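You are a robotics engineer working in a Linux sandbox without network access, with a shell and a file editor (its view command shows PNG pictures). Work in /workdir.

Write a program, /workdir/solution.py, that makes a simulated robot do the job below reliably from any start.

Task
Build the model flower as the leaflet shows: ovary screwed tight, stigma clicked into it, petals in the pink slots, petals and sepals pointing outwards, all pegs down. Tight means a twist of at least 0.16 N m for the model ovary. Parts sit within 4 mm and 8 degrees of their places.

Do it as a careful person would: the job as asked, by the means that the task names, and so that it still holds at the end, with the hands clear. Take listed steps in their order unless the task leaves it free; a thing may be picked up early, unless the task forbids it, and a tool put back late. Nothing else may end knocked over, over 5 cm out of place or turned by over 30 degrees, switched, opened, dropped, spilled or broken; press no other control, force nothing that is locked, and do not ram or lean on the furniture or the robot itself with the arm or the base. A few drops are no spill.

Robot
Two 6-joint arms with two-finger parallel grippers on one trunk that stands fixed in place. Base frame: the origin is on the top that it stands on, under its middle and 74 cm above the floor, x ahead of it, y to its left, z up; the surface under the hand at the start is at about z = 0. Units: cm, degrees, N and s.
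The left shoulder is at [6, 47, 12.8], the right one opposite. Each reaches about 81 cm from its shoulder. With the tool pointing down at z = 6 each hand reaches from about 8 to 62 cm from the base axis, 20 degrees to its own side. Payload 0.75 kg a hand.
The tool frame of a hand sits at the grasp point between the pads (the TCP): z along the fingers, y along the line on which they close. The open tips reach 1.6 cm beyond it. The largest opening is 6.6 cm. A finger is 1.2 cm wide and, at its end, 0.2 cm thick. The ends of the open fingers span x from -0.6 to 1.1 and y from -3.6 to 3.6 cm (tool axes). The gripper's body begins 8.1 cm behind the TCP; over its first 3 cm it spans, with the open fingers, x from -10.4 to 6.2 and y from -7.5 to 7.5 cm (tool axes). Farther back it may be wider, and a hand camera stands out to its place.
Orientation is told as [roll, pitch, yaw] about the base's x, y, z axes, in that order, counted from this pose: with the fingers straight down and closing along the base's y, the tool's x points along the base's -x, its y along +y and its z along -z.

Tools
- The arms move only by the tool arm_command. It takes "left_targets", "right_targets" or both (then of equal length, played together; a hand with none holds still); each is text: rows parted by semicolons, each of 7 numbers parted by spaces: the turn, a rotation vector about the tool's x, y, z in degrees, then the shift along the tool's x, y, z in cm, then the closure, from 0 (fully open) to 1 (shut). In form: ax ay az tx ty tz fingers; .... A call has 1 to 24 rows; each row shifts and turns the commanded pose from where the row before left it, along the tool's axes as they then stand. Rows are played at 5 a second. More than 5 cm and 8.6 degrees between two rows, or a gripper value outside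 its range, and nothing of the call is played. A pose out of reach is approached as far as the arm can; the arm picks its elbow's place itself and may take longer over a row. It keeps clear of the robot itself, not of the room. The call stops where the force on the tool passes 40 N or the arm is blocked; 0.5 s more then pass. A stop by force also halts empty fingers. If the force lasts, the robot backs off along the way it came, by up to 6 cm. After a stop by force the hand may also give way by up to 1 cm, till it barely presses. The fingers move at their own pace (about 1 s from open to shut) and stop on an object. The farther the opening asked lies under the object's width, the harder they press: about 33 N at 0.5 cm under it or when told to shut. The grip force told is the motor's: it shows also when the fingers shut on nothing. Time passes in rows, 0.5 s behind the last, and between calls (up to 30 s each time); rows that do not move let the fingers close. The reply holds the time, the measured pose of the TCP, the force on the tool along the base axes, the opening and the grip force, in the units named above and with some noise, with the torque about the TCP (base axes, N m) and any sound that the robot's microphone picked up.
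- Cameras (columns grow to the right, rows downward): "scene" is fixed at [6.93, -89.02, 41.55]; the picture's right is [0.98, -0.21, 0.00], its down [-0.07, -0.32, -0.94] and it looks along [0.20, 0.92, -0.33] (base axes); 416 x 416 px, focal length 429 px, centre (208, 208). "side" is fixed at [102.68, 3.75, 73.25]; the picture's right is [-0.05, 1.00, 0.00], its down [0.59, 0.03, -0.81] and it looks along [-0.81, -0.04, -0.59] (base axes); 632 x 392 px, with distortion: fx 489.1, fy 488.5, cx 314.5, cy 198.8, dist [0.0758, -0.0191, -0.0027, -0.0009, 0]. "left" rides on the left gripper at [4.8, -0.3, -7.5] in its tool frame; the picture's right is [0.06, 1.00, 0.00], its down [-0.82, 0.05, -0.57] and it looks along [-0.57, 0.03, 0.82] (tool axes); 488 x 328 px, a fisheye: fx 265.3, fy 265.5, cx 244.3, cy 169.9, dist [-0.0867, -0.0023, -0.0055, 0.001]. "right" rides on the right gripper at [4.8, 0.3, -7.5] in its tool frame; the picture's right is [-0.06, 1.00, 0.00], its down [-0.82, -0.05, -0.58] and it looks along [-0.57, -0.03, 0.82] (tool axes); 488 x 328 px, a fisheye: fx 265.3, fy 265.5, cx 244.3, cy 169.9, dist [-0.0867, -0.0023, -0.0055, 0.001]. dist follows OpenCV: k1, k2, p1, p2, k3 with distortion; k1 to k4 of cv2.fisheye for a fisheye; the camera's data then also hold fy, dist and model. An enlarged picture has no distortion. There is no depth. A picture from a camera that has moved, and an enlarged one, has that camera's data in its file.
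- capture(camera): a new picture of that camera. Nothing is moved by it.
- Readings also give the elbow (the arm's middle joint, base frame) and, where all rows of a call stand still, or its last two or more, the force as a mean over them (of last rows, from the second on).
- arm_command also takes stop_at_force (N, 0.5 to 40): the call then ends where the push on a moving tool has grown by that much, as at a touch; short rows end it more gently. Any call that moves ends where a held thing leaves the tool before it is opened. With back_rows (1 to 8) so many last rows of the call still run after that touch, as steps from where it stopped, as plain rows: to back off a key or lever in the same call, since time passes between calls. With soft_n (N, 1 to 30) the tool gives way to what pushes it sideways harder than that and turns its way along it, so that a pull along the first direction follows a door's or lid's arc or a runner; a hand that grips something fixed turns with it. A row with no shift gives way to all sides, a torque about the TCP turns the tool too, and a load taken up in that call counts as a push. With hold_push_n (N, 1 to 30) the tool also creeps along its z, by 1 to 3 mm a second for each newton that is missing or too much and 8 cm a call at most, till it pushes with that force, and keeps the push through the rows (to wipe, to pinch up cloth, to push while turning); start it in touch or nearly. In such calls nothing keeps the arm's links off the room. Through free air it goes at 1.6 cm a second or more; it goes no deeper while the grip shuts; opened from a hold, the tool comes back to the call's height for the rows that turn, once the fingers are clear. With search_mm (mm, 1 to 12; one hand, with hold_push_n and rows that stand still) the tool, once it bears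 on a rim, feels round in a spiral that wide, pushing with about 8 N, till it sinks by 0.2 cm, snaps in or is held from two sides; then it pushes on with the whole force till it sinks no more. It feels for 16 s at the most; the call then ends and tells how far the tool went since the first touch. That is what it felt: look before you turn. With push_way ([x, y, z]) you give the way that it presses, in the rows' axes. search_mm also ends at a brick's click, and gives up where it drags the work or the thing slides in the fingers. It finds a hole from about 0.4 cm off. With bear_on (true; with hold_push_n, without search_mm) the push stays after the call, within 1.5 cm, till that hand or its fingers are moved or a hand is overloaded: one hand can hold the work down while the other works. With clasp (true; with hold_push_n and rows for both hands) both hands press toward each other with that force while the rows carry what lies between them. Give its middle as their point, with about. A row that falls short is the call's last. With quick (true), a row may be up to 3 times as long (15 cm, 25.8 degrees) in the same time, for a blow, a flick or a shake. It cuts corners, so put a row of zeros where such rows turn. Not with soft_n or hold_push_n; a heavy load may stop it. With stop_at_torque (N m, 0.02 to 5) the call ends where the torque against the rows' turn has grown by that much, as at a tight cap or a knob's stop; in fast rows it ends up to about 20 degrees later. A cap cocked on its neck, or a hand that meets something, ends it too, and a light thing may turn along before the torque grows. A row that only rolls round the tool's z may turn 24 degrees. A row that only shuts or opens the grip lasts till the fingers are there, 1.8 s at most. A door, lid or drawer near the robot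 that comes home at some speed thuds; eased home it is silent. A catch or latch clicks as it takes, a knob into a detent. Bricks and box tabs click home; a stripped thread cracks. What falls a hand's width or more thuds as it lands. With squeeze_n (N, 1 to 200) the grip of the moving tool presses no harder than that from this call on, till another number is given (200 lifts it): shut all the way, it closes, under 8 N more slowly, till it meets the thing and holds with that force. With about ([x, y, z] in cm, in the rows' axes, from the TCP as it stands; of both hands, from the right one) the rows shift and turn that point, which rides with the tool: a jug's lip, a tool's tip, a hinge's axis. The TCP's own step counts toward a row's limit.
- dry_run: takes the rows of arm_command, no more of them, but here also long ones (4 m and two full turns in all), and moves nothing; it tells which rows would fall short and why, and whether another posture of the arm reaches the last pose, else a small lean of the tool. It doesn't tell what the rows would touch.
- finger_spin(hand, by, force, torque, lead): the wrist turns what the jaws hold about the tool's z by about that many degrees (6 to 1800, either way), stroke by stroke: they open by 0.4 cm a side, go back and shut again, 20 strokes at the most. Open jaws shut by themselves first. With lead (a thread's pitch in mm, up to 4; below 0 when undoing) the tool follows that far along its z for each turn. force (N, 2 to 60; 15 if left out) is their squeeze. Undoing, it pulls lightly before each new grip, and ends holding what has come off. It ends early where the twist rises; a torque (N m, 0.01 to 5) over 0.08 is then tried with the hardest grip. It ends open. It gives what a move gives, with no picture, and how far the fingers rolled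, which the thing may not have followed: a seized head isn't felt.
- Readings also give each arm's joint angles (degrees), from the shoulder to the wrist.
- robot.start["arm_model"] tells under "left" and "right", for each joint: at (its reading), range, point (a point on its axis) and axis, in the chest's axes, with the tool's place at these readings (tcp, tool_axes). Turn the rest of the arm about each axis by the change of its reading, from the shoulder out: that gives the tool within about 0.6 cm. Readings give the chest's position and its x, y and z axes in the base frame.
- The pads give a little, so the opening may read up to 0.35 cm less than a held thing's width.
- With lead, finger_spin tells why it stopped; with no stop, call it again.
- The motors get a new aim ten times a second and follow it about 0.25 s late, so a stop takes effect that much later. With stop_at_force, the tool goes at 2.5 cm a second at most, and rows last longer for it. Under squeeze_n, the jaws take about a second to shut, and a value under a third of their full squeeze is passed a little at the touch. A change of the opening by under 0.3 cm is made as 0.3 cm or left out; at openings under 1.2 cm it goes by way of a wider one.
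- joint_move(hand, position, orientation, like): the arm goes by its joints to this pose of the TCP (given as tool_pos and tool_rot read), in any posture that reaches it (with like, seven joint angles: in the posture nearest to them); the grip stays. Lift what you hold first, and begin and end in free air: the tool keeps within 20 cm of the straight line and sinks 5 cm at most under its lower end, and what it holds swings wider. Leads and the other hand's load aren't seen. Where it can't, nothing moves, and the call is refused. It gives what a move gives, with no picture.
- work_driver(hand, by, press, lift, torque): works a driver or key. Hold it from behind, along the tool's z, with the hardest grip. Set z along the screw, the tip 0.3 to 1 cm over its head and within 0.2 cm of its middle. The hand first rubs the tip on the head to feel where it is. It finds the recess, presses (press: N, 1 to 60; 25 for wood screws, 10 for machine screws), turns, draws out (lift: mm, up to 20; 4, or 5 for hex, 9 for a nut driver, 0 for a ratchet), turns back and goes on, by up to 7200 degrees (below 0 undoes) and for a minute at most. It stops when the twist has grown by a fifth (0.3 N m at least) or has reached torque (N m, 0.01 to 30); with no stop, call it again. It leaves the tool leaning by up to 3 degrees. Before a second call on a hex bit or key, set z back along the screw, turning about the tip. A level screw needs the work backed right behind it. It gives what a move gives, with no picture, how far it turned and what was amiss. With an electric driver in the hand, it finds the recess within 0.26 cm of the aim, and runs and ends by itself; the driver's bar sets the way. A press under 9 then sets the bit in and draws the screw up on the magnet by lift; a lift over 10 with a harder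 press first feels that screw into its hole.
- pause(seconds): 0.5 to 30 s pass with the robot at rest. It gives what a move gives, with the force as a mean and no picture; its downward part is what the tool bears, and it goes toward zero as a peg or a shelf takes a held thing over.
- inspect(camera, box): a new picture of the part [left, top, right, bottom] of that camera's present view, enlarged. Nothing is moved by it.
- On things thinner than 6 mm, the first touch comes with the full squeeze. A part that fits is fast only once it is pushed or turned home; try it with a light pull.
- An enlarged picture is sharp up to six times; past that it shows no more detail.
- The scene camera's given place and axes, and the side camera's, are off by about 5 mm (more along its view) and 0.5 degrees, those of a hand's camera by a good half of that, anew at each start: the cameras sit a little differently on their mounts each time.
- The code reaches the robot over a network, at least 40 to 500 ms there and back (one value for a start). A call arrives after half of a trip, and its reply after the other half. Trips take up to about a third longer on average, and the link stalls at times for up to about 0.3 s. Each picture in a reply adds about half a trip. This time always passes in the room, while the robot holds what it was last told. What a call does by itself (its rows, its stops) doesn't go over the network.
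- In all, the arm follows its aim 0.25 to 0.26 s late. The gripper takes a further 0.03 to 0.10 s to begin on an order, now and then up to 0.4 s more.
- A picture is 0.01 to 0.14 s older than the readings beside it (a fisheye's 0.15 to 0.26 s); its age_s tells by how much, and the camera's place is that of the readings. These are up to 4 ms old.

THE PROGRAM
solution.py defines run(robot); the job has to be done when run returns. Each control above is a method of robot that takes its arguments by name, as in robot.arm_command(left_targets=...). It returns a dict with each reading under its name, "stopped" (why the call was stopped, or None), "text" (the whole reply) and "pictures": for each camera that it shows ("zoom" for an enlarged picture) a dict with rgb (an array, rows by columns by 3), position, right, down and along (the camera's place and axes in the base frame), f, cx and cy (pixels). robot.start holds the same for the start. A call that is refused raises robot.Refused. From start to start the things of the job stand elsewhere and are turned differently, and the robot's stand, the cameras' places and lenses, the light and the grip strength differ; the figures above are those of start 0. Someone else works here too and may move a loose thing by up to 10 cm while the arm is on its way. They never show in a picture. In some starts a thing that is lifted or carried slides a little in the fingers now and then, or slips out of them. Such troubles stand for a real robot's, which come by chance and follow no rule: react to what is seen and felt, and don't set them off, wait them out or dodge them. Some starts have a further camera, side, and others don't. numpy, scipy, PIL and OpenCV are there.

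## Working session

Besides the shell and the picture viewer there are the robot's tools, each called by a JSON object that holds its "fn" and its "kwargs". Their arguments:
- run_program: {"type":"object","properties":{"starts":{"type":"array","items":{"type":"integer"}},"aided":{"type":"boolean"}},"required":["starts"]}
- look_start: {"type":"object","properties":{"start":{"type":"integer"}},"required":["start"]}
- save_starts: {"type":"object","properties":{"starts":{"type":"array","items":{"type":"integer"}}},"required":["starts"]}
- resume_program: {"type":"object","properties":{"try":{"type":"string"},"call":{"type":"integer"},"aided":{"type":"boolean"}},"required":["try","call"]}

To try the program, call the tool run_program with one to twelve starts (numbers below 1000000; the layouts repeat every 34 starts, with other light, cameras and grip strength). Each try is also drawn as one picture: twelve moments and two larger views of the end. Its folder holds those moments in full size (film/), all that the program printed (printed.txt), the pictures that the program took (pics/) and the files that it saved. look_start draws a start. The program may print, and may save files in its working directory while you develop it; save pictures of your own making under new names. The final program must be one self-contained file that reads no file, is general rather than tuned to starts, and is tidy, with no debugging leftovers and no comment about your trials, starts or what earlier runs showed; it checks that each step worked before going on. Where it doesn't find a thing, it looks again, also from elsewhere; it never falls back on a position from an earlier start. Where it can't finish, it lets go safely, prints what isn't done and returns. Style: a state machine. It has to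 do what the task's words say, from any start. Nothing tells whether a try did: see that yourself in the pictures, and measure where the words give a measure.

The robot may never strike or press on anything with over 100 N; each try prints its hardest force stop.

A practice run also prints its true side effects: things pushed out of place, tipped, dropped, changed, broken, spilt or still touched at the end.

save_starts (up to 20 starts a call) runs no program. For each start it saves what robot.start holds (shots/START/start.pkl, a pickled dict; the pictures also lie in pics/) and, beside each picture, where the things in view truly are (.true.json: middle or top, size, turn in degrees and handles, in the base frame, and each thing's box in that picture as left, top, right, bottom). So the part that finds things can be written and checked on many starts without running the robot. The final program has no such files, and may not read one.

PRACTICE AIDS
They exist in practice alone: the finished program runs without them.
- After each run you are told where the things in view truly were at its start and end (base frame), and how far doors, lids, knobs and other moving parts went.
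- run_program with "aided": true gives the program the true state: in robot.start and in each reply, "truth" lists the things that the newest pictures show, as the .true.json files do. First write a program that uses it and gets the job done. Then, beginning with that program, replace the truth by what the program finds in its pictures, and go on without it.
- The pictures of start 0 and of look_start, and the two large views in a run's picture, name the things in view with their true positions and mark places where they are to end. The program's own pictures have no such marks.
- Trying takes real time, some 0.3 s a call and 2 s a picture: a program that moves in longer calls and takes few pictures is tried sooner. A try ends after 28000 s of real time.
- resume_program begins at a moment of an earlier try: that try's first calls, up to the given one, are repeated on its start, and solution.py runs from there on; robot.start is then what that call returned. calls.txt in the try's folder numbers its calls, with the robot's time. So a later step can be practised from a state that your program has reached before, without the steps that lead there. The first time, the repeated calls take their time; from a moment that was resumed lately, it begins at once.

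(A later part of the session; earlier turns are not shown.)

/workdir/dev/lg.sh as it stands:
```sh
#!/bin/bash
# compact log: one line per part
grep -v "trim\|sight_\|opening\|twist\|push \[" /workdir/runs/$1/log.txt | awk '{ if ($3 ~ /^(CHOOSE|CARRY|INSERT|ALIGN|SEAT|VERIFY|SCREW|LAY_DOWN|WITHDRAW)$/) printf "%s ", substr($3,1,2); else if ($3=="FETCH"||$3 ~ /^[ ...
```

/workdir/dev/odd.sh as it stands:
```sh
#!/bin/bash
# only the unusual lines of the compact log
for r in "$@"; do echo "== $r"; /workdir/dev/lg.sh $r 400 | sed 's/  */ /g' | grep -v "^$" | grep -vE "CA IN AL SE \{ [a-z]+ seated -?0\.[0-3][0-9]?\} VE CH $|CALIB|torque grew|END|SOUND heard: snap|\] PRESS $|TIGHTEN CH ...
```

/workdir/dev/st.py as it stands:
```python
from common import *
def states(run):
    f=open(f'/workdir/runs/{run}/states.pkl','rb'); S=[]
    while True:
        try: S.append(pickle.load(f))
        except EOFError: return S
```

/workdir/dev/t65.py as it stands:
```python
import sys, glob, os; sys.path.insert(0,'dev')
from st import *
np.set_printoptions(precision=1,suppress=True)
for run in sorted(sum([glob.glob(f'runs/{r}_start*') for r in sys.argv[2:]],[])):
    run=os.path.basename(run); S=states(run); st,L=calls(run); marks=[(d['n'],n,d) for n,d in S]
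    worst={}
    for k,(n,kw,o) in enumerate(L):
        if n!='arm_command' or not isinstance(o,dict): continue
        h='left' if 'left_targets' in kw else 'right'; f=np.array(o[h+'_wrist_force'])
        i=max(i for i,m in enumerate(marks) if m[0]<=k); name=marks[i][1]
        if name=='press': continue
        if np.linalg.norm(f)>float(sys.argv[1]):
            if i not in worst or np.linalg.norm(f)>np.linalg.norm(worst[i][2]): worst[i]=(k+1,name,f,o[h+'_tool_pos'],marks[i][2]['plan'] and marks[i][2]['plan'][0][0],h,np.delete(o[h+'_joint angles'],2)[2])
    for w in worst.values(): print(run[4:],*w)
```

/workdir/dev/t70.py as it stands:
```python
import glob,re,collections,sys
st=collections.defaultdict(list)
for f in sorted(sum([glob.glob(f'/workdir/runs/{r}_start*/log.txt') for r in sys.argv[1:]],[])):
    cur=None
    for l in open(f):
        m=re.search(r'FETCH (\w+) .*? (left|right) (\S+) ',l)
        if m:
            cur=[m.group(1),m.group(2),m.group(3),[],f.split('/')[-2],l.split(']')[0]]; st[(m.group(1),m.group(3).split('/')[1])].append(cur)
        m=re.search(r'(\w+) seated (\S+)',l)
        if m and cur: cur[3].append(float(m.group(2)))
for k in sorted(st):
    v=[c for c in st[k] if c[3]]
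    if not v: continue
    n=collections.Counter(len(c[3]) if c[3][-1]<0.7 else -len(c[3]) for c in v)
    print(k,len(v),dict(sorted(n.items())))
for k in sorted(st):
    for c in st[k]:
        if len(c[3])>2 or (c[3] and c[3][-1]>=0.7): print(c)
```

{"fn": "run_program", "kwargs": {"starts": [241,291,296,303,308,310,311,315,316,321,324,329]}}

```text
start 241: the program ran to its end; ended at 868 s after 564 calls; force stops 0; side effects: none; picture: runs/044_start241/film.png
truly, at the start (base frame, cm): flower model stand middle [30.3, 5.7, 6.3], turned -121.0 degrees; model petal middle [24.1, 43.0, 2.8], turned -100.0 degrees; model sepal middle [28.6, -14.0, 2.0], turned -138.0 degrees; model stamen middle [36.5, -16.5, 4.8], turned -90.0 degrees; model petal middle [22.7, 34.5, 2.8], turned -100.0 degrees; model sepal middle [21.1, -21.5, 2.0], turned -90.0 degrees; model stamen middle [36.5, -21.5, 4.8], turned -90.0 degrees; model petal middle [21.2, 26.0, 2.8], turned -100.0 degrees; model sepal middle [4.8, -23.5, 0.9], turned 65.0 degrees; model stamen middle [36.5, -26.5, 4.8], turned -90.0 degrees; model petal middle [39.4, 43.2, 1.4], turned 169.0 degrees; model sepal middle [11.6, -30.7, 0.9], turned 0.0 degrees; model stamen middle [36.5, -31.5, 4.8], turned -90.0 degrees; model petal middle [33.5, 32.7, 2.8], turned -100.0 degrees; model sepal middle [36.1, -41.6, 1.5], turned 6.0 degrees; model stamen middle [36.5, -36.5, 4.8], turned -90.0 degrees
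truly, at the end (base frame, cm): flower model stand middle [30.3, 5.7, 6.3], turned -121.0 degrees; model petal middle [37.1, 11.5, 12.2], turned -49.0 degrees; model sepal middle [38.6, 6.4, 11.4], turned -85.0 degrees; model stamen middle [27.9, 3.5, 14.2], turned 56.0 degrees; model petal middle [28.3, -3.0, 12.2], turned 167.0 degrees; model sepal middle [32.2, 13.7, 11.4], turned -13.0 degrees; model stamen middle [27.5, 7.4, 14.2], turned 150.0 degrees; model petal middle [26.8, 13.9, 12.2], turned 23.0 degrees; model sepal middle [33.5, -2.0, 11.4], turned -157.0 degrees; model stamen middle [31.1, 8.9, 14.2], turned -48.0 degrees; model petal middle [21.4, 4.9, 12.2], turned 95.0 degrees; model sepal middle [24.0, 0.3, 11.4], turned 131.0 degrees; model stamen middle [31.6, 2.6, 14.2], turned 85.0 degrees; model petal middle [38.0, 1.0, 12.2], turned -121.0 degrees; model sepal middle [23.2, 10.0, 11.4], turned 59.0 degrees; model stamen middle [33.7, 6.0, 14.2], turned -174.0 degrees
the flower is built
t 868.0 calls 564 pics 136

start 291: the program ran to its end; ended at 868 s after 528 calls; force stops 0; side effects: none; picture: runs/044_start291/film.png
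truly, at the start (base frame, cm): flower model stand middle [33.0, 0.8, 6.3], turned -150.0 degrees; model petal middle [24.4, 43.3, 2.8], turned -93.0 degrees; model sepal middle [22.8, -14.2, 2.0], turned 149.0 degrees; model stamen middle [36.5, -16.5, 4.8], turned -90.0 degrees; model petal middle [20.4, 35.0, 1.4], turned -90.0 degrees; model sepal middle [21.1, -21.5, 2.0], turned -90.0 degrees; model stamen middle [36.5, -21.5, 4.8], turned -90.0 degrees; model petal middle [23.4, 26.1, 2.8], turned -93.0 degrees; model sepal middle [8.7, -34.8, 0.9], turned 88.0 degrees; model stamen middle [36.5, -26.5, 4.8], turned -90.0 degrees; model petal middle [38.9, 43.8, 1.4], turned 74.0 degrees; model sepal middle [16.4, -27.2, 1.8], turned -88.0 degrees; model stamen middle [36.5, -31.5, 4.8], turned -90.0 degrees; model petal middle [34.9, 34.0, 2.8], turned -93.0 degrees; model sepal middle [21.1, -36.5, 2.0], turned -90.0 degrees; model stamen middle [36.5, -36.5, 4.8], turned -90.0 degrees
truly, at the end (base frame, cm): flower model stand middle [33.0, 0.8, 6.3], turned -150.0 degrees; model petal middle [34.0, 9.6, 12.2], turned -6.0 degrees; model sepal middle [38.6, 6.9, 11.4], turned -42.0 degrees; model stamen middle [35.2, 3.2, 14.2], turned -12.0 degrees; model petal middle [24.9, 4.5, 12.2], turned 66.0 degrees; model sepal middle [28.9, 8.0, 11.4], turned 30.0 degrees; model stamen middle [36.0, -0.6, 14.2], turned -159.0 degrees; model petal middle [37.5, -7.0, 12.2], turned -150.0 degrees; model sepal middle [40.6, -2.6, 11.4], turned -114.0 degrees; model stamen middle [32.7, -2.5, 14.2], turned -160.0 degrees; model petal middle [27.0, -5.9, 12.2], turned 138.0 degrees; model sepal middle [24.9, -0.9, 11.4], turned 102.0 degrees; model stamen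 middle [31.4, 3.6, 14.2], turned -152.0 degrees; model petal middle [41.8, 2.5, 12.2], turned -78.0 degrees; model sepal middle [32.1, -7.5, 11.4], turned 174.0 degrees; model stamen middle [29.8, 0.1, 14.2], turned 27.0 degrees
the flower is built
t 867.9 calls 528 pics 128

start 296: the program ran to its end; ended at 758 s after 548 calls; force stops 0; side effects: none; picture: runs/044_start296/film.png
truly, at the start (base frame, cm): flower model stand middle [26.9, 1.5, 6.3], turned 127.0 degrees; model petal middle [19.9, 42.0, 0.5], turned 149.0 degrees; model sepal middle [26.1, -21.5, 2.0], turned -90.0 degrees; model stamen middle [41.5, -21.5, 4.8], turned -90.0 degrees; model petal middle [28.7, 29.7, 2.8], turned -87.0 degrees; model sepal middle [26.1, -26.5, 2.0], turned -90.0 degrees; model stamen middle [41.5, -26.5, 4.8], turned -90.0 degrees; model petal middle [29.2, 21.1, 2.8], turned -87.0 degrees; model sepal middle [26.1, -31.5, 2.0], turned -90.0 degrees; model stamen middle [41.5, -31.5, 4.8], turned -90.0 degrees; model petal middle [39.2, 38.9, 2.8], turned -87.0 degrees; model sepal middle [26.1, -36.5, 2.0], turned -90.0 degrees; model stamen middle [41.5, -36.5, 4.8], turned -90.0 degrees; model petal middle [39.7, 30.3, 2.8], turned -87.0 degrees; model sepal middle [26.1, -41.5, 2.0], turned -90.0 degrees; model stamen middle [41.5, -41.5, 4.8], turned -90.0 degrees
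truly, at the end (base frame, cm): flower model stand middle [26.9, 1.5, 6.3], turned 127.0 degrees; model petal middle [29.5, 10.1, 12.2], turned -17.0 degrees; model sepal middle [24.5, -6.4, 11.4], turned 163.0 degrees; model stamen middle [29.6, -0.4, 14.2], turned 98.0 degrees; model petal middle [35.8, 1.6, 12.2], turned -89.0 degrees; model sepal middle [24.3, 9.4, 11.4], turned 19.0 degrees; model stamen middle [25.9, -1.6, 14.2], turned 42.0 degrees; model petal middle [19.6, 6.7, 12.2], turned 55.0 degrees; model sepal middle [33.5, 6.5, 11.4], turned -53.0 degrees; model stamen middle [25.9, 4.7, 14.2], turned 19.0 degrees; model petal middle [29.8, -6.9, 12.2], turned -161.0 degrees; model sepal middle [18.6, 1.4, 11.4], turned 91.0 degrees; model stamen middle [23.6, 1.5, 14.2], turned 30.0 degrees; model petal middle [19.7, -3.8, 12.2], turned 127.0 degrees; model sepal middle [33.7, -3.3, 11.4], turned -125.0 degrees; model stamen middle [29.6, 3.5, 14.2], turned 110.0 degrees
the flower is built
t 758.3 calls 548 pics 129

start 303: the program ran to its end; ended at 850 s after 530 calls; force stops 0; side effects: none; picture: runs/044_start303/film.png
truly, at the start (base frame, cm): flower model stand middle [32.3, -1.9, 6.3], turned -6.0 degrees; model petal middle [26.6, 34.0, 2.8], turned -85.0 degrees; model sepal middle [26.6, -20.7, 2.0], turned -91.0 degrees; model stamen middle [42.1, -20.9, 4.8], turned -91.0 degrees; model petal middle [27.4, 25.5, 2.8], turned -85.0 degrees; model sepal middle [26.6, -25.7, 2.0], turned -91.0 degrees; model stamen middle [42.0, -25.9, 4.8], turned -91.0 degrees; model petal middle [28.1, 16.9, 2.8], turned -85.0 degrees; model sepal middle [9.2, -26.5, 0.9], turned 88.0 degrees; model stamen middle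 [41.9, -30.9, 4.8], turned -91.0 degrees; model petal middle [37.6, 35.0, 2.8], turned -85.0 degrees; model sepal middle [12.8, -33.6, 0.9], turned 77.0 degrees; model stamen middle [41.8, -35.9, 4.8], turned -91.0 degrees; model petal middle [38.3, 26.4, 2.8], turned -85.0 degrees; model sepal middle [26.4, -40.7, 2.0], turned -91.0 degrees; model stamen middle [41.8, -40.9, 4.8], turned -91.0 degrees
truly, at the end (base frame, cm): flower model stand middle [32.1, -1.8, 6.3], turned -6.0 degrees; model petal middle [23.9, 1.7, 12.2], turned 66.0 degrees; model sepal middle [24.0, -3.6, 11.4], turned 102.0 degrees; model stamen middle [28.8, -2.5, 14.2], turned 101.0 degrees; model petal middle [26.2, -8.5, 12.2], turned 138.0 degrees; model sepal middle [37.6, 4.3, 11.4], turned -42.0 degrees; model stamen middle [31.8, -5.1, 14.2], turned 172.0 degrees; model petal middle [36.6, -9.5, 12.2], turned -150.0 degrees; model sepal middle [27.9, 5.3, 11.4], turned 30.0 degrees; model stamen middle [30.4, 1.0, 14.2], turned -166.0 degrees; model petal middle [33.0, 7.1, 12.2], turned -6.0 degrees; model sepal middle [31.3, -10.1, 11.4], turned 174.0 degrees; model stamen middle [34.3, 0.6, 14.2], turned 108.0 degrees; model petal middle [40.8, 0.0, 12.2], turned -78.0 degrees; model sepal middle [39.7, -5.1, 11.4], turned -114.0 degrees; model stamen middle [35.1, -3.2, 14.2], turned 170.0 degrees
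the flower is built
t 849.8 calls 530 pics 131

start 308: the program ran to its end; ended at 863 s after 500 calls; force stops 0; side effects: none; picture: runs/044_start308/film.png
truly, at the start (base frame, cm): flower model stand middle [28.3, 1.1, 6.3], turned -132.0 degrees; model petal middle [27.5, 37.1, 2.8], turned -90.0 degrees; model sepal middle [27.3, -18.6, 2.0], turned -92.0 degrees; model stamen middle [42.7, -19.2, 4.8], turned -92.0 degrees; model petal middle [27.5, 28.5, 2.8], turned -90.0 degrees; model sepal middle [27.2, -23.6, 2.0], turned -92.0 degrees; model stamen middle [42.6, -24.2, 4.8], turned -92.0 degrees; model petal middle [27.5, 19.9, 2.8], turned -90.0 degrees; model sepal middle [18.0, -28.6, 0.9], turned 179.0 degrees; model stamen middle [42.4, -29.2, 4.8], turned -92.0 degrees; model petal middle [38.5, 37.1, 2.8], turned -90.0 degrees; model sepal middle [26.8, -33.6, 2.0], turned -92.0 degrees; model stamen middle [42.2, -34.2, 4.8], turned -92.0 degrees; model petal middle [38.5, 28.5, 2.8], turned -90.0 degrees; model sepal middle [45.7, -41.2, 1.5], turned 88.0 degrees; model stamen middle [42.0, -39.2, 4.8], turned -92.0 degrees
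truly, at the end (base frame, cm): flower model stand middle [28.2, 1.1, 6.3], turned -133.0 degrees; model petal middle [24.5, -7.0, 12.2], turned 155.0 degrees; model sepal middle [36.5, 0.1, 11.4], turned -97.0 degrees; model stamen middle [29.6, 4.1, 14.2], turned -147.0 degrees; model petal middle [19.4, 2.1, 12.2], turned 83.0 degrees; model sepal middle [22.1, 6.7, 11.4], turned 47.0 degrees; model stamen middle [25.3, -0.5, 14.2], turned -33.0 degrees; model petal middle [36.0, 5.4, 12.2], turned -61.0 degrees; model sepal middle [31.7, 8.6, 11.4], turned -25.0 degrees; model stamen middle [25.8, 3.3, 14.2], turned 150.0 degrees; model petal middle [34.8, -4.9, 12.2], turned -133.0 degrees; model sepal middle [29.9, -7.0, 11.4], turned -169.0 degrees; model stamen middle [31.5, 0.7, 14.2], turned -56.0 degrees; model petal middle [26.5, 9.9, 12.2], turned 11.0 degrees; model sepal middle [21.0, -3.0, 11.4], turned 119.0 degrees; model stamen middle [28.9, -2.1, 14.2], turned -66.0 degrees
the flower is built
t 863.3 calls 500 pics 121

start 310: the program ran to its end; ended at 740 s after 520 calls; force stops 0; side effects: none; picture: runs/044_start310/film.png
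truly, at the start (base frame, cm): flower model stand middle [32.1, -1.8, 6.3], turned -165.0 degrees; model petal middle [21.2, 31.9, 1.4], turned -87.0 degrees; model sepal middle [26.0, -19.8, 2.0], turned -89.0 degrees; model stamen middle [41.5, -19.5, 4.8], turned -89.0 degrees; model petal middle [28.1, 23.9, 2.8], turned -81.0 degrees; model sepal middle [26.1, -24.8, 2.0], turned -89.0 degrees; model stamen middle [41.5, -24.5, 4.8], turned -89.0 degrees; model petal middle [29.4, 15.4, 2.8], turned -81.0 degrees; model sepal middle [12.7, -25.8, 0.9], turned -21.0 degrees; model stamen middle [41.6, -29.5, 4.8], turned -89.0 degrees; model petal middle [37.6, 34.0, 2.8], turned -81.0 degrees; model sepal middle [26.3, -34.8, 2.0], turned -89.0 degrees; model stamen middle [41.7, -34.5, 4.8], turned -89.0 degrees; model petal middle [38.9, 25.6, 2.8], turned -81.0 degrees; model sepal middle [22.9, -41.4, 1.9], turned -111.0 degrees; model stamen middle [41.8, -39.5, 4.8], turned -89.0 degrees
truly, at the end (base frame, cm): flower model stand middle [31.9, -1.6, 6.3], turned -168.0 degrees; model petal middle [24.2, -6.1, 12.2], turned 120.0 degrees; model sepal middle [23.7, -0.7, 11.4], turned 84.0 degrees; model stamen middle [31.2, 1.6, 14.2], turned 164.0 degrees; model petal middle [35.5, 6.5, 12.2], turned -24.0 degrees; model sepal middle [38.1, -7.2, 11.4], turned -132.0 degrees; model stamen middle [34.4, -3.8, 14.2], turned 169.0 degrees; model petal middle [33.8, -10.4, 12.2], turned -168.0 degrees; model sepal middle [39.1, 2.5, 11.4], turned -60.0 degrees; model stamen middle [34.8, 0.0, 14.2], turned -112.0 degrees; model petal middle [25.3, 4.4, 12.2], turned 48.0 degrees; model sepal middle [30.2, 6.5, 11.4], turned 12.0 degrees; model stamen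 middle [28.6, -1.3, 14.2], turned 176.0 degrees; model petal middle [40.8, -2.6, 12.2], turned -96.0 degrees; model sepal middle [28.5, -9.2, 11.4], turned 156.0 degrees; model stamen middle [30.6, -4.6, 14.2], turned -38.0 degrees
the flower is built
t 739.5 calls 520 pics 126

start 311: the program ran to its end; ended at 801 s after 559 calls; force stops 0; side effects: none; picture: runs/044_start311/film.png
truly, at the start (base frame, cm): flower model stand middle [29.7, 0.1, 6.3], turned 29.0 degrees; model petal middle [24.8, 37.9, 2.8], turned -87.0 degrees; model sepal middle [26.7, -21.4, 2.0], turned -82.0 degrees; model stamen middle [42.0, -19.2, 4.8], turned -82.0 degrees; model petal middle [25.3, 29.3, 2.8], turned -87.0 degrees; model sepal middle [27.4, -26.3, 2.0], turned -82.0 degrees; model stamen middle [42.7, -24.1, 4.8], turned -82.0 degrees; model petal middle [25.8, 20.7, 2.8], turned -87.0 degrees; model sepal middle [28.1, -31.3, 2.0], turned -82.0 degrees; model stamen middle [43.4, -29.1, 4.8], turned -82.0 degrees; model petal middle [35.8, 38.5, 2.8], turned -87.0 degrees; model sepal middle [12.0, -29.2, 0.9], turned -152.0 degrees; model stamen middle [44.1, -34.0, 4.8], turned -82.0 degrees; model petal middle [36.3, 29.9, 2.8], turned -87.0 degrees; model sepal middle [29.5, -41.2, 2.0], turned -82.0 degrees; model stamen middle [44.8, -39.0, 4.8], turned -82.0 degrees
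truly, at the end (base frame, cm): flower model stand middle [29.7, 0.1, 6.3], turned 29.0 degrees; model petal middle [21.0, -1.7, 12.2], turned 101.0 degrees; model sepal middle [22.2, 3.6, 11.4], turned 65.0 degrees; model stamen middle [31.3, -2.7, 14.2], turned -22.0 degrees; model petal middle [25.3, 7.9, 12.2], turned 29.0 degrees; model sepal middle [37.9, 1.8, 11.4], turned -79.0 degrees; model stamen middle [26.7, 1.5, 14.2], turned 117.0 degrees; model petal middle [35.8, 6.7, 12.2], turned -43.0 degrees; model sepal middle [33.8, -7.1, 11.4], turned -151.0 degrees; model stamen middle [30.1, 3.4, 14.2], turned 88.0 degrees; model petal middle [37.8, -3.6, 12.2], turned -115.0 degrees; model sepal middle [30.7, 8.4, 11.4], turned -7.0 degrees; model stamen middle [27.5, -2.3, 14.2], turned -5.0 degrees; model petal middle [28.7, -8.7, 12.2], turned 173.0 degrees; model sepal middle [24.1, -6.0, 11.4], turned 137.0 degrees; model stamen middle [33.0, 0.8, 14.2], turned 93.0 degrees
the flower is built
t 800.5 calls 559 pics 130

start 315: the program ran to its end; ended at 909 s after 536 calls; force stops 0; side effects: none; picture: runs/044_start315/film.png
truly, at the start (base frame, cm): flower model stand middle [35.4, -2.7, 6.3], turned -117.0 degrees; model petal middle [22.4, 40.2, 1.4], turned 146.0 degrees; model sepal middle [26.1, -21.5, 2.0], turned -90.0 degrees; model stamen middle [41.5, -21.5, 4.8], turned -90.0 degrees; model petal middle [25.1, 29.2, 2.8], turned -87.0 degrees; model sepal middle [26.1, -26.5, 2.0], turned -90.0 degrees; model stamen middle [41.5, -26.5, 4.8], turned -90.0 degrees; model petal middle [27.5, 17.0, 1.4], turned -49.0 degrees; model sepal middle [26.1, -31.5, 2.0], turned -90.0 degrees; model stamen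 middle [41.5, -31.5, 4.8], turned -90.0 degrees; model petal middle [35.6, 38.4, 2.8], turned -87.0 degrees; model sepal middle [16.9, -30.4, 0.9], turned -100.0 degrees; model stamen middle [41.5, -36.5, 4.8], turned -90.0 degrees; model petal middle [36.0, 29.8, 2.8], turned -87.0 degrees; model sepal middle [26.1, -41.5, 2.0], turned -90.0 degrees; model stamen middle [41.5, -41.5, 4.8], turned -90.0 degrees
truly, at the end (base frame, cm): flower model stand middle [35.4, -2.7, 6.3], turned -117.0 degrees; model petal middle [43.4, -6.8, 12.2], turned -117.0 degrees; model sepal middle [43.6, -1.5, 11.4], turned -81.0 degrees; model stamen middle [33.1, -5.1, 14.2], turned 74.0 degrees; model petal middle [41.8, 3.5, 12.2], turned -45.0 degrees; model sepal middle [28.1, 1.1, 11.4], turned 63.0 degrees; model stamen middle [36.9, -5.7, 14.2], turned -168.0 degrees; model petal middle [34.0, -11.5, 12.2], turned 171.0 degrees; model sepal middle [29.5, -8.5, 11.4], turned 135.0 degrees; model stamen middle [38.7, -2.2, 14.2], turned 70.0 degrees; model petal middle [26.6, -4.0, 12.2], turned 99.0 degrees; model sepal middle [36.8, 5.5, 11.4], turned -9.0 degrees; model stamen middle [36.0, 0.6, 14.2], turned -160.0 degrees; model petal middle [31.4, 5.3, 12.2], turned 27.0 degrees; model sepal middle [39.2, -10.1, 11.4], turned -153.0 degrees; model stamen middle [32.5, -1.2, 14.2], turned 48.0 degrees
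the flower is built
t 908.8 calls 536 pics 126

start 316: the program ran to its end; ended at 863 s after 515 calls; force stops 0; side effects: none; picture: runs/044_start316/film.png
truly, at the start (base frame, cm): flower model stand middle [27.4, 0.6, 6.3], turned -65.0 degrees; model petal middle [29.9, 36.0, 2.8], turned -95.0 degrees; model sepal middle [29.9, -21.1, 2.0], turned -96.0 degrees; model stamen middle [45.2, -22.7, 4.8], turned -96.0 degrees; model petal middle [29.2, 27.4, 2.8], turned -95.0 degrees; model sepal middle [29.4, -26.1, 2.0], turned -96.0 degrees; model stamen middle [44.7, -27.6, 4.8], turned -96.0 degrees; model petal middle [28.5, 18.9, 2.8], turned -95.0 degrees; model sepal middle [18.6, -32.3, 0.9], turned -165.0 degrees; model stamen middle [44.2, -32.6, 4.8], turned -96.0 degrees; model petal middle [45.3, 38.9, 1.4], turned -172.0 degrees; model sepal middle [28.3, -36.0, 2.0], turned -96.0 degrees; model stamen middle [43.7, -37.6, 4.8], turned -96.0 degrees; model petal middle [40.2, 26.5, 2.8], turned -95.0 degrees; model sepal middle [27.8, -41.0, 2.0], turned -96.0 degrees; model stamen middle [43.2, -42.6, 4.8], turned -96.0 degrees
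truly, at the end (base frame, cm): flower model stand middle [27.4, 0.6, 6.3], turned -65.0 degrees; model petal middle [18.6, 2.3, 12.2], turned 79.0 degrees; model sepal middle [19.9, -2.9, 11.4], turned 115.0 degrees; model stamen middle [29.0, 3.5, 14.2], turned 130.0 degrees; model petal middle [35.5, 4.4, 12.2], turned -65.0 degrees; model sepal middle [28.5, -7.6, 11.4], turned -173.0 degrees; model stamen middle [25.1, 3.1, 14.2], turned 37.0 degrees; model petal middle [26.3, 9.5, 12.2], turned 7.0 degrees; model sepal middle [31.4, 7.9, 11.4], turned -29.0 degrees; model stamen middle [24.4, -0.7, 14.2], turned -100.0 degrees; model petal middle [33.5, -5.8, 12.2], turned -137.0 degrees; model sepal middle [21.7, 6.7, 11.4], turned 43.0 degrees; model stamen middle [27.8, -2.6, 14.2], turned -59.0 degrees; model petal middle [23.1, -7.2, 12.2], turned 151.0 degrees; model sepal middle [35.5, -0.9, 11.4], turned -101.0 degrees; model stamen middle [30.6, 0.0, 14.2], turned -180.0 degrees
the flower is built
t 863.3 calls 515 pics 125

start 321: the program ran to its end; ended at 813 s after 537 calls; force stops 0; side effects: none; picture: runs/044_start321/film.png
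truly, at the start (base frame, cm): flower model stand middle [27.6, -3.3, 6.3], turned 85.0 degrees; model petal middle [21.3, 37.9, 1.4], turned -91.0 degrees; model sepal middle [27.5, -21.1, 2.0], turned -93.0 degrees; model stamen middle [42.9, -21.9, 4.8], turned -93.0 degrees; model petal middle [27.4, 29.8, 2.8], turned -88.0 degrees; model sepal middle [27.2, -26.1, 2.0], turned -93.0 degrees; model stamen middle [42.6, -26.9, 4.8], turned -93.0 degrees; model petal middle [27.3, 18.2, 1.4], turned 26.0 degrees; model sepal middle [27.0, -31.1, 2.0], turned -93.0 degrees; model stamen middle [42.4, -31.9, 4.8], turned -93.0 degrees; model petal middle [38.1, 38.7, 2.8], turned -88.0 degrees; model sepal middle [26.7, -36.1, 2.0], turned -93.0 degrees; model stamen middle [42.1, -36.9, 4.8], turned -93.0 degrees; model petal middle [38.4, 30.2, 2.8], turned -88.0 degrees; model sepal middle [26.5, -41.1, 2.0], turned -93.0 degrees; model stamen middle [41.9, -41.9, 4.8], turned -93.0 degrees
truly, at the end (base frame, cm): flower model stand middle [27.5, -3.1, 6.3], turned 81.0 degrees; model petal middle [18.6, -1.8, 12.2], turned 81.0 degrees; model sepal middle [31.2, 4.3, 11.4], turned -27.0 degrees; model stamen middle [30.8, -3.6, 14.2], turned 153.0 degrees; model petal middle [23.5, -11.1, 12.2], turned 153.0 degrees; model sepal middle [21.6, 2.7, 11.4], turned 45.0 degrees; model stamen middle [25.1, -0.8, 14.2], turned 87.0 degrees; model petal middle [26.0, 5.7, 12.2], turned 9.0 degrees; model sepal middle [20.1, -6.9, 11.4], turned 117.0 degrees; model stamen middle [29.0, -0.2, 14.2], turned 135.0 degrees; model petal middle [35.4, 1.0, 12.2], turned -63.0 degrees; model sepal middle [35.7, -4.3, 11.4], turned -99.0 degrees; model stamen middle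 [24.6, -4.6, 14.2], turned -138.0 degrees; model petal middle [33.8, -9.4, 12.2], turned -135.0 degrees; model sepal middle [28.9, -11.3, 11.4], turned -171.0 degrees; model stamen middle [28.0, -6.4, 14.2], turned 52.0 degrees
the flower is built
t 812.7 calls 537 pics 124

start 324: the program ran to its end; ended at 862 s after 527 calls; force stops 0; side effects: none; picture: runs/044_start324/film.png
truly, at the start (base frame, cm): flower model stand middle [34.2, -1.6, 6.3], turned 167.0 degrees; model petal middle [21.7, 39.3, 0.5], turned 89.0 degrees; model sepal middle [33.4, -19.3, 2.0], turned -175.0 degrees; model stamen middle [41.5, -21.5, 4.8], turned -90.0 degrees; model petal middle [27.8, 25.1, 2.8], turned -87.0 degrees; model sepal middle [26.1, -26.5, 2.0], turned -90.0 degrees; model stamen middle [41.5, -26.5, 4.8], turned -90.0 degrees; model petal middle [28.3, 16.5, 2.8], turned -87.0 degrees; model sepal middle [12.3, -27.3, 0.9], turned 5.0 degrees; model stamen middle [41.5, -31.5, 4.8], turned -90.0 degrees; model petal middle [38.3, 34.3, 2.8], turned -87.0 degrees; model sepal middle [26.1, -36.5, 2.0], turned -90.0 degrees; model stamen middle [41.5, -36.5, 4.8], turned -90.0 degrees; model petal middle [38.8, 25.7, 2.8], turned -87.0 degrees; model sepal middle [26.1, -41.5, 2.0], turned -90.0 degrees; model stamen middle [41.5, -41.5, 4.8], turned -90.0 degrees
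truly, at the end (base frame, cm): flower model stand middle [33.5, -1.5, 6.3], turned 160.0 degrees; model petal middle [30.5, -9.9, 12.2], turned 160.0 degrees; model sepal middle [35.8, -9.4, 11.4], turned -164.0 degrees; model stamen middle [30.8, -3.3, 14.2], turned 79.0 degrees; model petal middle [31.1, 7.1, 12.2], turned 16.0 degrees; model sepal middle [36.4, 6.3, 11.4], turned -20.0 degrees; model stamen middle [34.5, -4.6, 14.2], turned -12.0 degrees; model petal middle [24.6, -1.1, 12.2], turned 88.0 degrees; model sepal middle [41.8, -1.8, 11.4], turned -92.0 degrees; model stamen middle [36.8, -1.6, 14.2], turned -1.0 degrees; model petal middle [40.9, 3.5, 12.2], turned -56.0 degrees; model sepal middle [27.0, 3.7, 11.4], turned 52.0 degrees; model stamen middle [34.7, 1.7, 14.2], turned 54.0 degrees; model petal middle [40.5, -7.0, 12.2], turned -128.0 degrees; model sepal middle [26.6, -6.1, 11.4], turned 124.0 degrees; model stamen middle [30.9, 0.6, 14.2], turned 172.0 degrees
the flower is built
t 862.2 calls 527 pics 127

start 329: the program ran to its end; ended at 956 s after 536 calls; force stops 0; side effects: none; picture: runs/044_start329/film.png
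truly, at the start (base frame, cm): flower model stand middle [35.8, -3.2, 6.3], turned -53.0 degrees; model petal middle [27.2, 36.7, 2.8], turned -89.0 degrees; model sepal middle [32.0, -18.8, 1.9], turned 165.0 degrees; model stamen middle [43.3, -22.5, 4.8], turned -95.0 degrees; model petal middle [27.3, 28.1, 2.8], turned -89.0 degrees; model sepal middle [27.5, -26.1, 2.0], turned -95.0 degrees; model stamen middle [42.9, -27.4, 4.8], turned -95.0 degrees; model petal middle [27.4, 19.5, 2.8], turned -89.0 degrees; model sepal middle [9.9, -27.1, 0.9], turned -19.0 degrees; model stamen middle [42.5, -32.4, 4.8], turned -95.0 degrees; model petal middle [38.3, 36.8, 2.8], turned -89.0 degrees; model sepal middle [26.7, -36.1, 2.0], turned -95.0 degrees; model stamen middle [42.0, -37.4, 4.8], turned -95.0 degrees; model petal middle [44.5, 27.1, 1.4], turned 78.0 degrees; model sepal middle [26.2, -41.0, 2.0], turned -95.0 degrees; model stamen middle [41.6, -42.4, 4.8], turned -95.0 degrees
truly, at the end (base frame, cm): flower model stand middle [35.8, -3.2, 6.3], turned -53.0 degrees; model petal middle [26.8, -3.4, 12.2], turned 91.0 degrees; model sepal middle [29.1, -8.2, 11.4], turned 127.0 degrees; model stamen middle [33.1, -1.3, 14.2], turned -146.0 degrees; model petal middle [33.2, -11.8, 12.2], turned 163.0 degrees; model sepal middle [38.2, 4.7, 11.4], turned -17.0 degrees; model stamen middle [36.8, -6.4, 14.2], turned -76.0 degrees; model petal middle [43.1, -8.4, 12.2], turned -125.0 degrees; model sepal middle [44.0, -3.1, 11.4], turned -89.0 degrees; model stamen middle [33.1, -5.2, 14.2], turned -178.0 degrees; model petal middle [32.9, 5.2, 12.2], turned 19.0 degrees; model sepal middle [29.0, 1.5, 11.4], turned 55.0 degrees; model stamen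 middle [39.0, -3.2, 14.2], turned 57.0 degrees; model petal middle [42.9, 2.2, 12.2], turned -53.0 degrees; model sepal middle [38.5, -11.1, 11.4], turned -161.0 degrees; model stamen middle [36.7, -0.1, 14.2], turned 82.0 degrees
the flower is built
t 955.5 calls 536 pics 130
```

```bash
cd /workdir; grep -l FAULT runs/044_start*/log.txt; dev/odd.sh $(ls runs | grep ^044) | grep -v -E 'SURVEY \{ cpu|FINISH|INSPECT \{ fitted \(\{.sepal.: 5, .petal.: 5, .stamen.: 5, .ovary.: 1, .stigma.: 1\}\) loose \[\]' | cut -c1-190; python3 dev/t70.py 044 | tail -15; python3 dev/t65.py 25 044 | tail -20
```

```text
== 044_start241
[52 84] FETCH ovary [36.2 24.7 3.9] [ 1. 0. -0.] left 0/50 5.47 CH 
[55 105] FETCH ovary [36.2 24.8 3.6] [ 1. -0. -0.] left 0/90 6.92 RELAY CA LA CH 
[68 126] FETCH ovary [11.6 18. 1.8] [ 1. 0. -0.] left 0/50 1.89 CA IN AL SE { ovary seated 0.4} VE CH SC SC SC SC 
[176 302] FETCH sepal [ 6.3 -23.2 0.9] [-0.3 0. 0.9] right 0/30 0.53 CH 
[226 373] FETCH sepal [ 6.3 -23.2 0.8] [-0.3 -0. 0.9] right 0/10 0.75 
[228 377] SURVEY { missing {} boards 2 leaflet True} CH 
[239 392] FETCH sepal [ 13.1 -25.4 1.5] [ 0.2 -1. -0.1] right -90/90 12.5 RELAY CH 
[241 399] FETCH sepal [ 13.2 -25.5 1.5] [ 0.2 -1. -0. ] right -90/90 13.85 RELAY CA LA CH 
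[385 602] FETCH stigma [ 31.5 -26.1 3.7] [ 0. -0. 1.] right 0/20 0.75 CA IN AL SE { stigma seated 0.52} VE CH 
[406 630] PRESS { push 0.4 [-0.04 -0.06 7.23] 0.9} { push 1.7 [-0.03 -0.07 7.23] 0.9} { push 0.4 [-0.07 -0.03 7.19] 0.9} { push 4.2 [-0.03 -0.07 7.17] 0.9} { push 5.8 [-0.03 -0.07 7.17] 0.9}
[448 689] FETCH stamen [ 38.1 -21.1 4.8] [ 0. -0. 1.] right 0/20 1.55 CA IN AL SE { stamen seated 0.5} VE CH 
[517 785] FETCH stamen [ 38.1 -26.1 4.8] [ 0. -0. 1.] right 0/50 11.65 RELAY CA LA CH 
== 044_start291
[52 89] FETCH ovary [42.8 11. 1.7] [ 0.9 0. -0.4] left 0/90 7.27 RELAY CA LA CH 
[66 130] FETCH ovary [15.5 15.9 1.8] [1. 0. 0.] left 0/50 1.86 CH 
[68 134] FETCH ovary [15.4 16. 1.8] [ 1. -0. -0.] left 0/50 1.96 CA IN AL SE { ovary seated 1.24} WI IN AL SE { ovary seated 0.46} VE CH SC SC SC SC 
[375 630] PRESS { push 1.7 [ 0.11 -0.03 7.42] 1.04} { push 6.2 [ 0.11 -0.04 7.4 ] 1.04} { push 9.4 [ 0.11 -0.05 7.4 ] 1.04} { push 9.1 [ 0.11 -0.06 7.39] 1.04} { push 12.4 [ 0.09 -0.03 7.39]
[439 724] FETCH stamen [ 37. -31.7 4.8] [ 0. -0. 1.] right 0/20 1.53 CA IN AL SE { stamen seated 1.54} WI IN AL SE { stamen seated 0.11} VE CH 
[494 808] FETCH stamen [ 37. -26.7 4.8] [ 0. -0. 1.] right 0/0 0.02 CA IN AL SE { stamen seated 0.45} VE CH 
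== 044_start296
[52 78] FETCH ovary [39.8 18.8 3.7] [ 1. -0. -0.] left 0/60 3.84 CA IN AL SE { ovary seated 1.32} WI IN AL SE { ovary seated 0.45} VE CH SC SC SC SC 
[321 460] FETCH petal [20.4 42. 0.4] [-0.5 0.2 0.8] left 0/60 7.48 RELAY CA LA CH 
[356 510] FETCH stigma [ 14.2 -27.6 0.8] [1. 0. 0.] right 0/90 7.35 RELAY CA LA CH 
[392 558] PRESS { push 6.4 [-0.04 -0.06 7.76] 1.23} { push 1.7 [-0.04 -0.04 7.73] 1.23} { push 11.7 [-0.04 -0.02 7.72] 1.23} { push 12.2 [-0.04 -0.01 7.71] 1.23} { push 8.7 [-0.05 -0.03 7.71
== 044_start303
[52 86] FETCH ovary [34.4 6.6 1.8] [ 1. -0. -0.] left 0/50 4.02 CH 
[55 109] FETCH ovary [34.5 6.6 1.6] [ 1. 0. -0.1] left 0/90 9.47 RELAY CA LA CH 
[69 136] FETCH ovary [13.5 15.9 1.9] [1. 0. 0.] left 0/50 1.86 CA IN AL SE { ovary seated 0.42} VE CH SC SC SC SC 
[146 280] FETCH sepal [ 8.6 -26.6 0.9] [-0.3 -0. 0.9] right 0/10 0.08 
[148 284] SURVEY { missing {} boards 2 leaflet True} CH 
[359 582] FETCH stigma [ 19.2 -38.2 0.9] [ 1. -0. 0.] right 0/105 12.68 RELAY CA LA CH 
[396 644] PRESS { push 8.4 [-0.12 -0.04 7.04] 1.07} { push 6.8 [-0.11 -0.04 7.03] 1.07} { push 8.3 [-0.11 -0.04 7.03] 1.07} { push 8.4 [-0.1 -0.03 7.01] 1.07} { push 15.3 [-0.09 -0.02 7. ] 1
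== 044_start308
[52 94] FETCH ovary [42.6 20.9 3.8] [ 1. 0. -0.] left 0/50 1.91 CA IN AL SE { ovary seated 0.43} VE CH SC SC SC SC 
[284 512] FETCH petal [27.3 37. 2.9] [-0. -0. 1.] left 0/0 0.03 CA IN AL SE { petal seated 0.42} VE CH 
[357 629] PRESS { push 1.4 [ 0.03 -0.01 7.29] 0.92} { push 1.1 [ 0.03 -0.01 7.27] 0.92} { push -0.3 [ 0.02 -0.06 7.26] 0.92} { push 0.0 [ 0.03 -0.08 7.28] 0.92} { push 0.8 [-0. -0.08 7.18] 0
== 044_start310
[52 78] FETCH ovary [40.3 14.3 3.9] [ 1. -0. -0.] left 0/90 6.9 RELAY CA LA CH 
[67 117] FETCH ovary [10.2 11.7 1.8] [ 1. 0. -0.] right 0/50 1.9 CA IN AL SE { ovary seated 0.41} VE CH SC SC SC SC 
[285 430] FETCH petal [39.3 25.2 2.8] [-0.1 -0. 1. ] left 0/20 0.35 CA IN IN AL SE { petal seated 0.08} VE CH 
[314 464] FETCH petal [38.1 33.6 2.8] [-0. -0. 1.] left 0/0 0.08 CA IN IN AL SE { petal seated 0.02} VE CH 
[360 526] FETCH stigma [ 35.2 -30. 3.7] [-0. 0. 1.] right 0/10 0.08 CA IN AL SE { stigma seated 0.66} VE CH 
[381 555] PRESS { push 1.8 [-0.04 0.04 7.6 ] 1.13} { push 1.7 [-0.04 0.05 7.59] 1.13} { push 5.7 [-0.04 0.05 7.58] 1.13} { push 9.2 [-0.03 0.05 7.57] 1.13} { push 8.9 [-0.03 0.05 7.56] 1.13}
== 044_start311
[52 79] FETCH ovary [39.5 21.8 3.8] [ 1. 0. -0.] left 0/50 2.94 CH 
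[55 100] FETCH ovary [39.6 21.9 3.6] [ 1. 0. -0.1] left 0/75 7.05 RELAY CA LA CH 
[68 122] FETCH ovary [19.5 10.1 1.8] [ 1. -0. 0.] right 0/50 1.86 CH 
[71 128] FETCH ovary [19.6 10.1 1.8] [ 1. 0. -0.] left 0/50 1.94 CA IN AL SE { ovary seated 0.38} VE CH SC SC SC SC 
[181 307] FETCH sepal [ 11.5 -29.4 0.9] [-0.3 -0. 0.9] right 0/20 0.22 CA IN AL SE { sepal seated 1.11} WI IN AL SE { sepal seated 0.08} VE CH 
[390 581] PRESS { push 3.3 [ 0.05 -0.14 7.57] 1.12} { push 5.0 [ 0.05 -0.08 7.52] 1.12} { push 3.9 [ 0.04 -0.09 7.52] 1.12} { push 9.4 [ 0.05 -0.07 7.51] 1.12} { push 9.5 [ 0.04 -0.08 7.49] 
[432 634] FETCH stamen [ 43.1 -29.4 4.8] [0. 0. 1.] right 0/10 0.56 CA IN AL SE { stamen seated 0.52} VE CH 
== 044_start315
[52 92] FETCH ovary [44.5 16.8 2.1] [ 1. 0. -0.1] left 0/75 8.13 RELAY CH 
[55 115] FETCH ovary [44.6 17.1 1.5] [ 0.9 0. -0.3] left 0/90 18.77 RELAY CA LA CH 
[73 146] FETCH ovary [12.5 7.7 1.9] [1. 0. 0.] left 0/50 1.86 CA IN AL SE { ovary seated 0.4} VE CH SC SC SC SC 
[347 608] FETCH stigma [ 7.3 -28.1 0.9] [1. 0. 0.] right 0/105 7.48 RELAY CA LA CH 
[382 667] PRESS { push 2.6 [0.07 0.11 7.29] 0.98} { push 7.0 [0.06 0.09 7.29] 0.98} { push 8.9 [0.04 0.09 7.28] 0.98} { push 6.5 [0.03 0.09 7.28] 0.98} { push 6.7 [0.03 0.09 7.28] 0.98} { pu
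== 044_start316
[52 91] FETCH ovary [43.3 18.2 3.8] [ 1. 0. -0.] left 0/50 1.9 CA IN AL SE { ovary seated 0.38} VE CH SC SC SC SC 
[243 434] FETCH petal [46. 38.5 1.4] [-0.3 -0. 1. ] left 0/10 0.09 CA IN IN AL WI IN 
[259 463] GIVE_BACK LA CH 
[372 638] PRESS { push 0.1 [-0.1 -0.13 7.53] 1.12} { push -0.1 [-0.08 -0.14 7.45] 1.12} { push 6.6 [-0.05 -0.02 7.45] 1.12} { push 2.9 [-0.07 -0.05 7.45] 1.12} { push 12.6 [-0.05 0.01 7.42] 
== 044_start321
[52 84] FETCH ovary [50.6 19.8 1.7] [ 0.9 -0. -0.4] left 0/90 7.21 RELAY CA LA CH 
[67 124] FETCH ovary [17.6 10. 1.8] [ 1. 0. -0.] left 0/50 1.87 CA IN AL SE { ovary seated 0.41} VE CH SC SC SC SC 
[315 486] FETCH petal [27.7 29.7 2.8] [-0.1 0. 1. ] left 0/20 0.36 CA IN AL SE { petal seated 0.4} VE CH 
[384 587] PRESS { push -0.9 [-0.01 -0.08 7.26] 0.99} { push 3.7 [ 0.02 -0.03 7.25] 0.99} { push 4.9 [-0. -0.08 7.23] 0.99} { push 7.2 [-0. -0.09 7.23] 0.99} { push 9.7 [ 0.01 -0.07 7.22] 0.9
== 044_start324
[52 91] FETCH ovary [44.7 14.5 3.9] [ 1. 0. -0.] left 0/50 2.12 CA IN AL SE { ovary seated 0.37} VE CH SC SC SC SC 
[193 351] FETCH sepal [ 26. -36.6 1.9] [-0.1 0. 1. ] right 0/0 0.01 CA IN AL SE { sepal seated 1.39} WI IN AL SE { sepal seated 0.1} VE CH 
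[246 432] FETCH petal [21.5 39.3 0.5] [-0.5 0.4 0.8] left 0/40 4.4 CA IN AL SE { petal seated 1.35} WI IN AL SE { petal seated 0.06} VE CH 
[321 548] FETCH petal [38.6 25.7 2.8] [-0.1 -0. 1. ] left 0/20 0.36 CA IN AL SE { petal seated 1.29} WI IN AL SE { petal seated 0.14} VE CH 
[379 631] PRESS { push 10.6 [0.12 0.16 7.28] 1.0} { push 11.7 [0.12 0.15 7.27] 1.0} { push 10.8 [0.12 0.15 7.26] 1.0} { push 14.4 [0.11 0.15 7.26] 1.0} { push 16.5 [0.1 0.11 7.24] 1.0} { pus
== 044_start329
[52 97] FETCH ovary [40.5 15.9 3.8] [ 1. 0. -0.] left 0/90 6.87 RELAY CA LA CH 
[67 141] FETCH ovary [19.6 -5.7 1.9] [ 1. 0. -0.] left 0/50 1.89 CH 
[69 145] FETCH ovary [19.4 -5.9 1.8] [ 1. 0. -0.] right 0/50 2.16 CA IN AL SE { ovary seated 0.42} VE CH SC SC SC SC 
[260 493] FETCH petal [27.6 19.4 2.8] [-0. -0. 1.] left 0/30 2.3 CA IN AL SE { petal seated 1.37} WI IN AL SE { petal seated 0.07} VE CH 
[328 602] FETCH petal [44.7 27. 1.5] [-0.3 0. 1. ] left -180/10 4.47 RELAY CA LA CH 
[388 704] PRESS { push 10.5 [-0.02 -0.01 7.14] 0.9} { push 5.5 [-0.02 -0.01 7.14] 0.9} { push 11.2 [-0.02 0. 7.13] 0.9} { push 17.4 [-0.02 0.02 7.11] 0.9} 
[487 869] FETCH stamen [ 43.3 -27.6 4.8] [ 0. -0. 1.] right 0/0 0.05 CA IN AL SE { stamen seated 1.65} WI IN AL SE { stamen seated 0.45} VE CH 
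('sepal', '0') 28 {1: 27, 2: 1}
('sepal', '10') 18 {1: 18}
('sepal', '20') 7 {1: 6, 2: 1}
('sepal', '30') 3 {1: 3}
('sepal', '40') 2 {1: 2}
('sepal', '50') 1 {1: 1}
('sepal', '60') 1 {1: 1}
('stamen', '0') 17 {1: 16, 2: 1}
('stamen', '10') 35 {1: 35}
('stamen', '20') 6 {1: 5, 2: 1}
('stamen', '40') 1 {1: 1}
('stamen', '50') 1 {1: 1}
('stigma', '10') 4 {1: 4}
('stigma', '20') 1 {1: 1}
('stigma', '50') 7 {1: 7}
```

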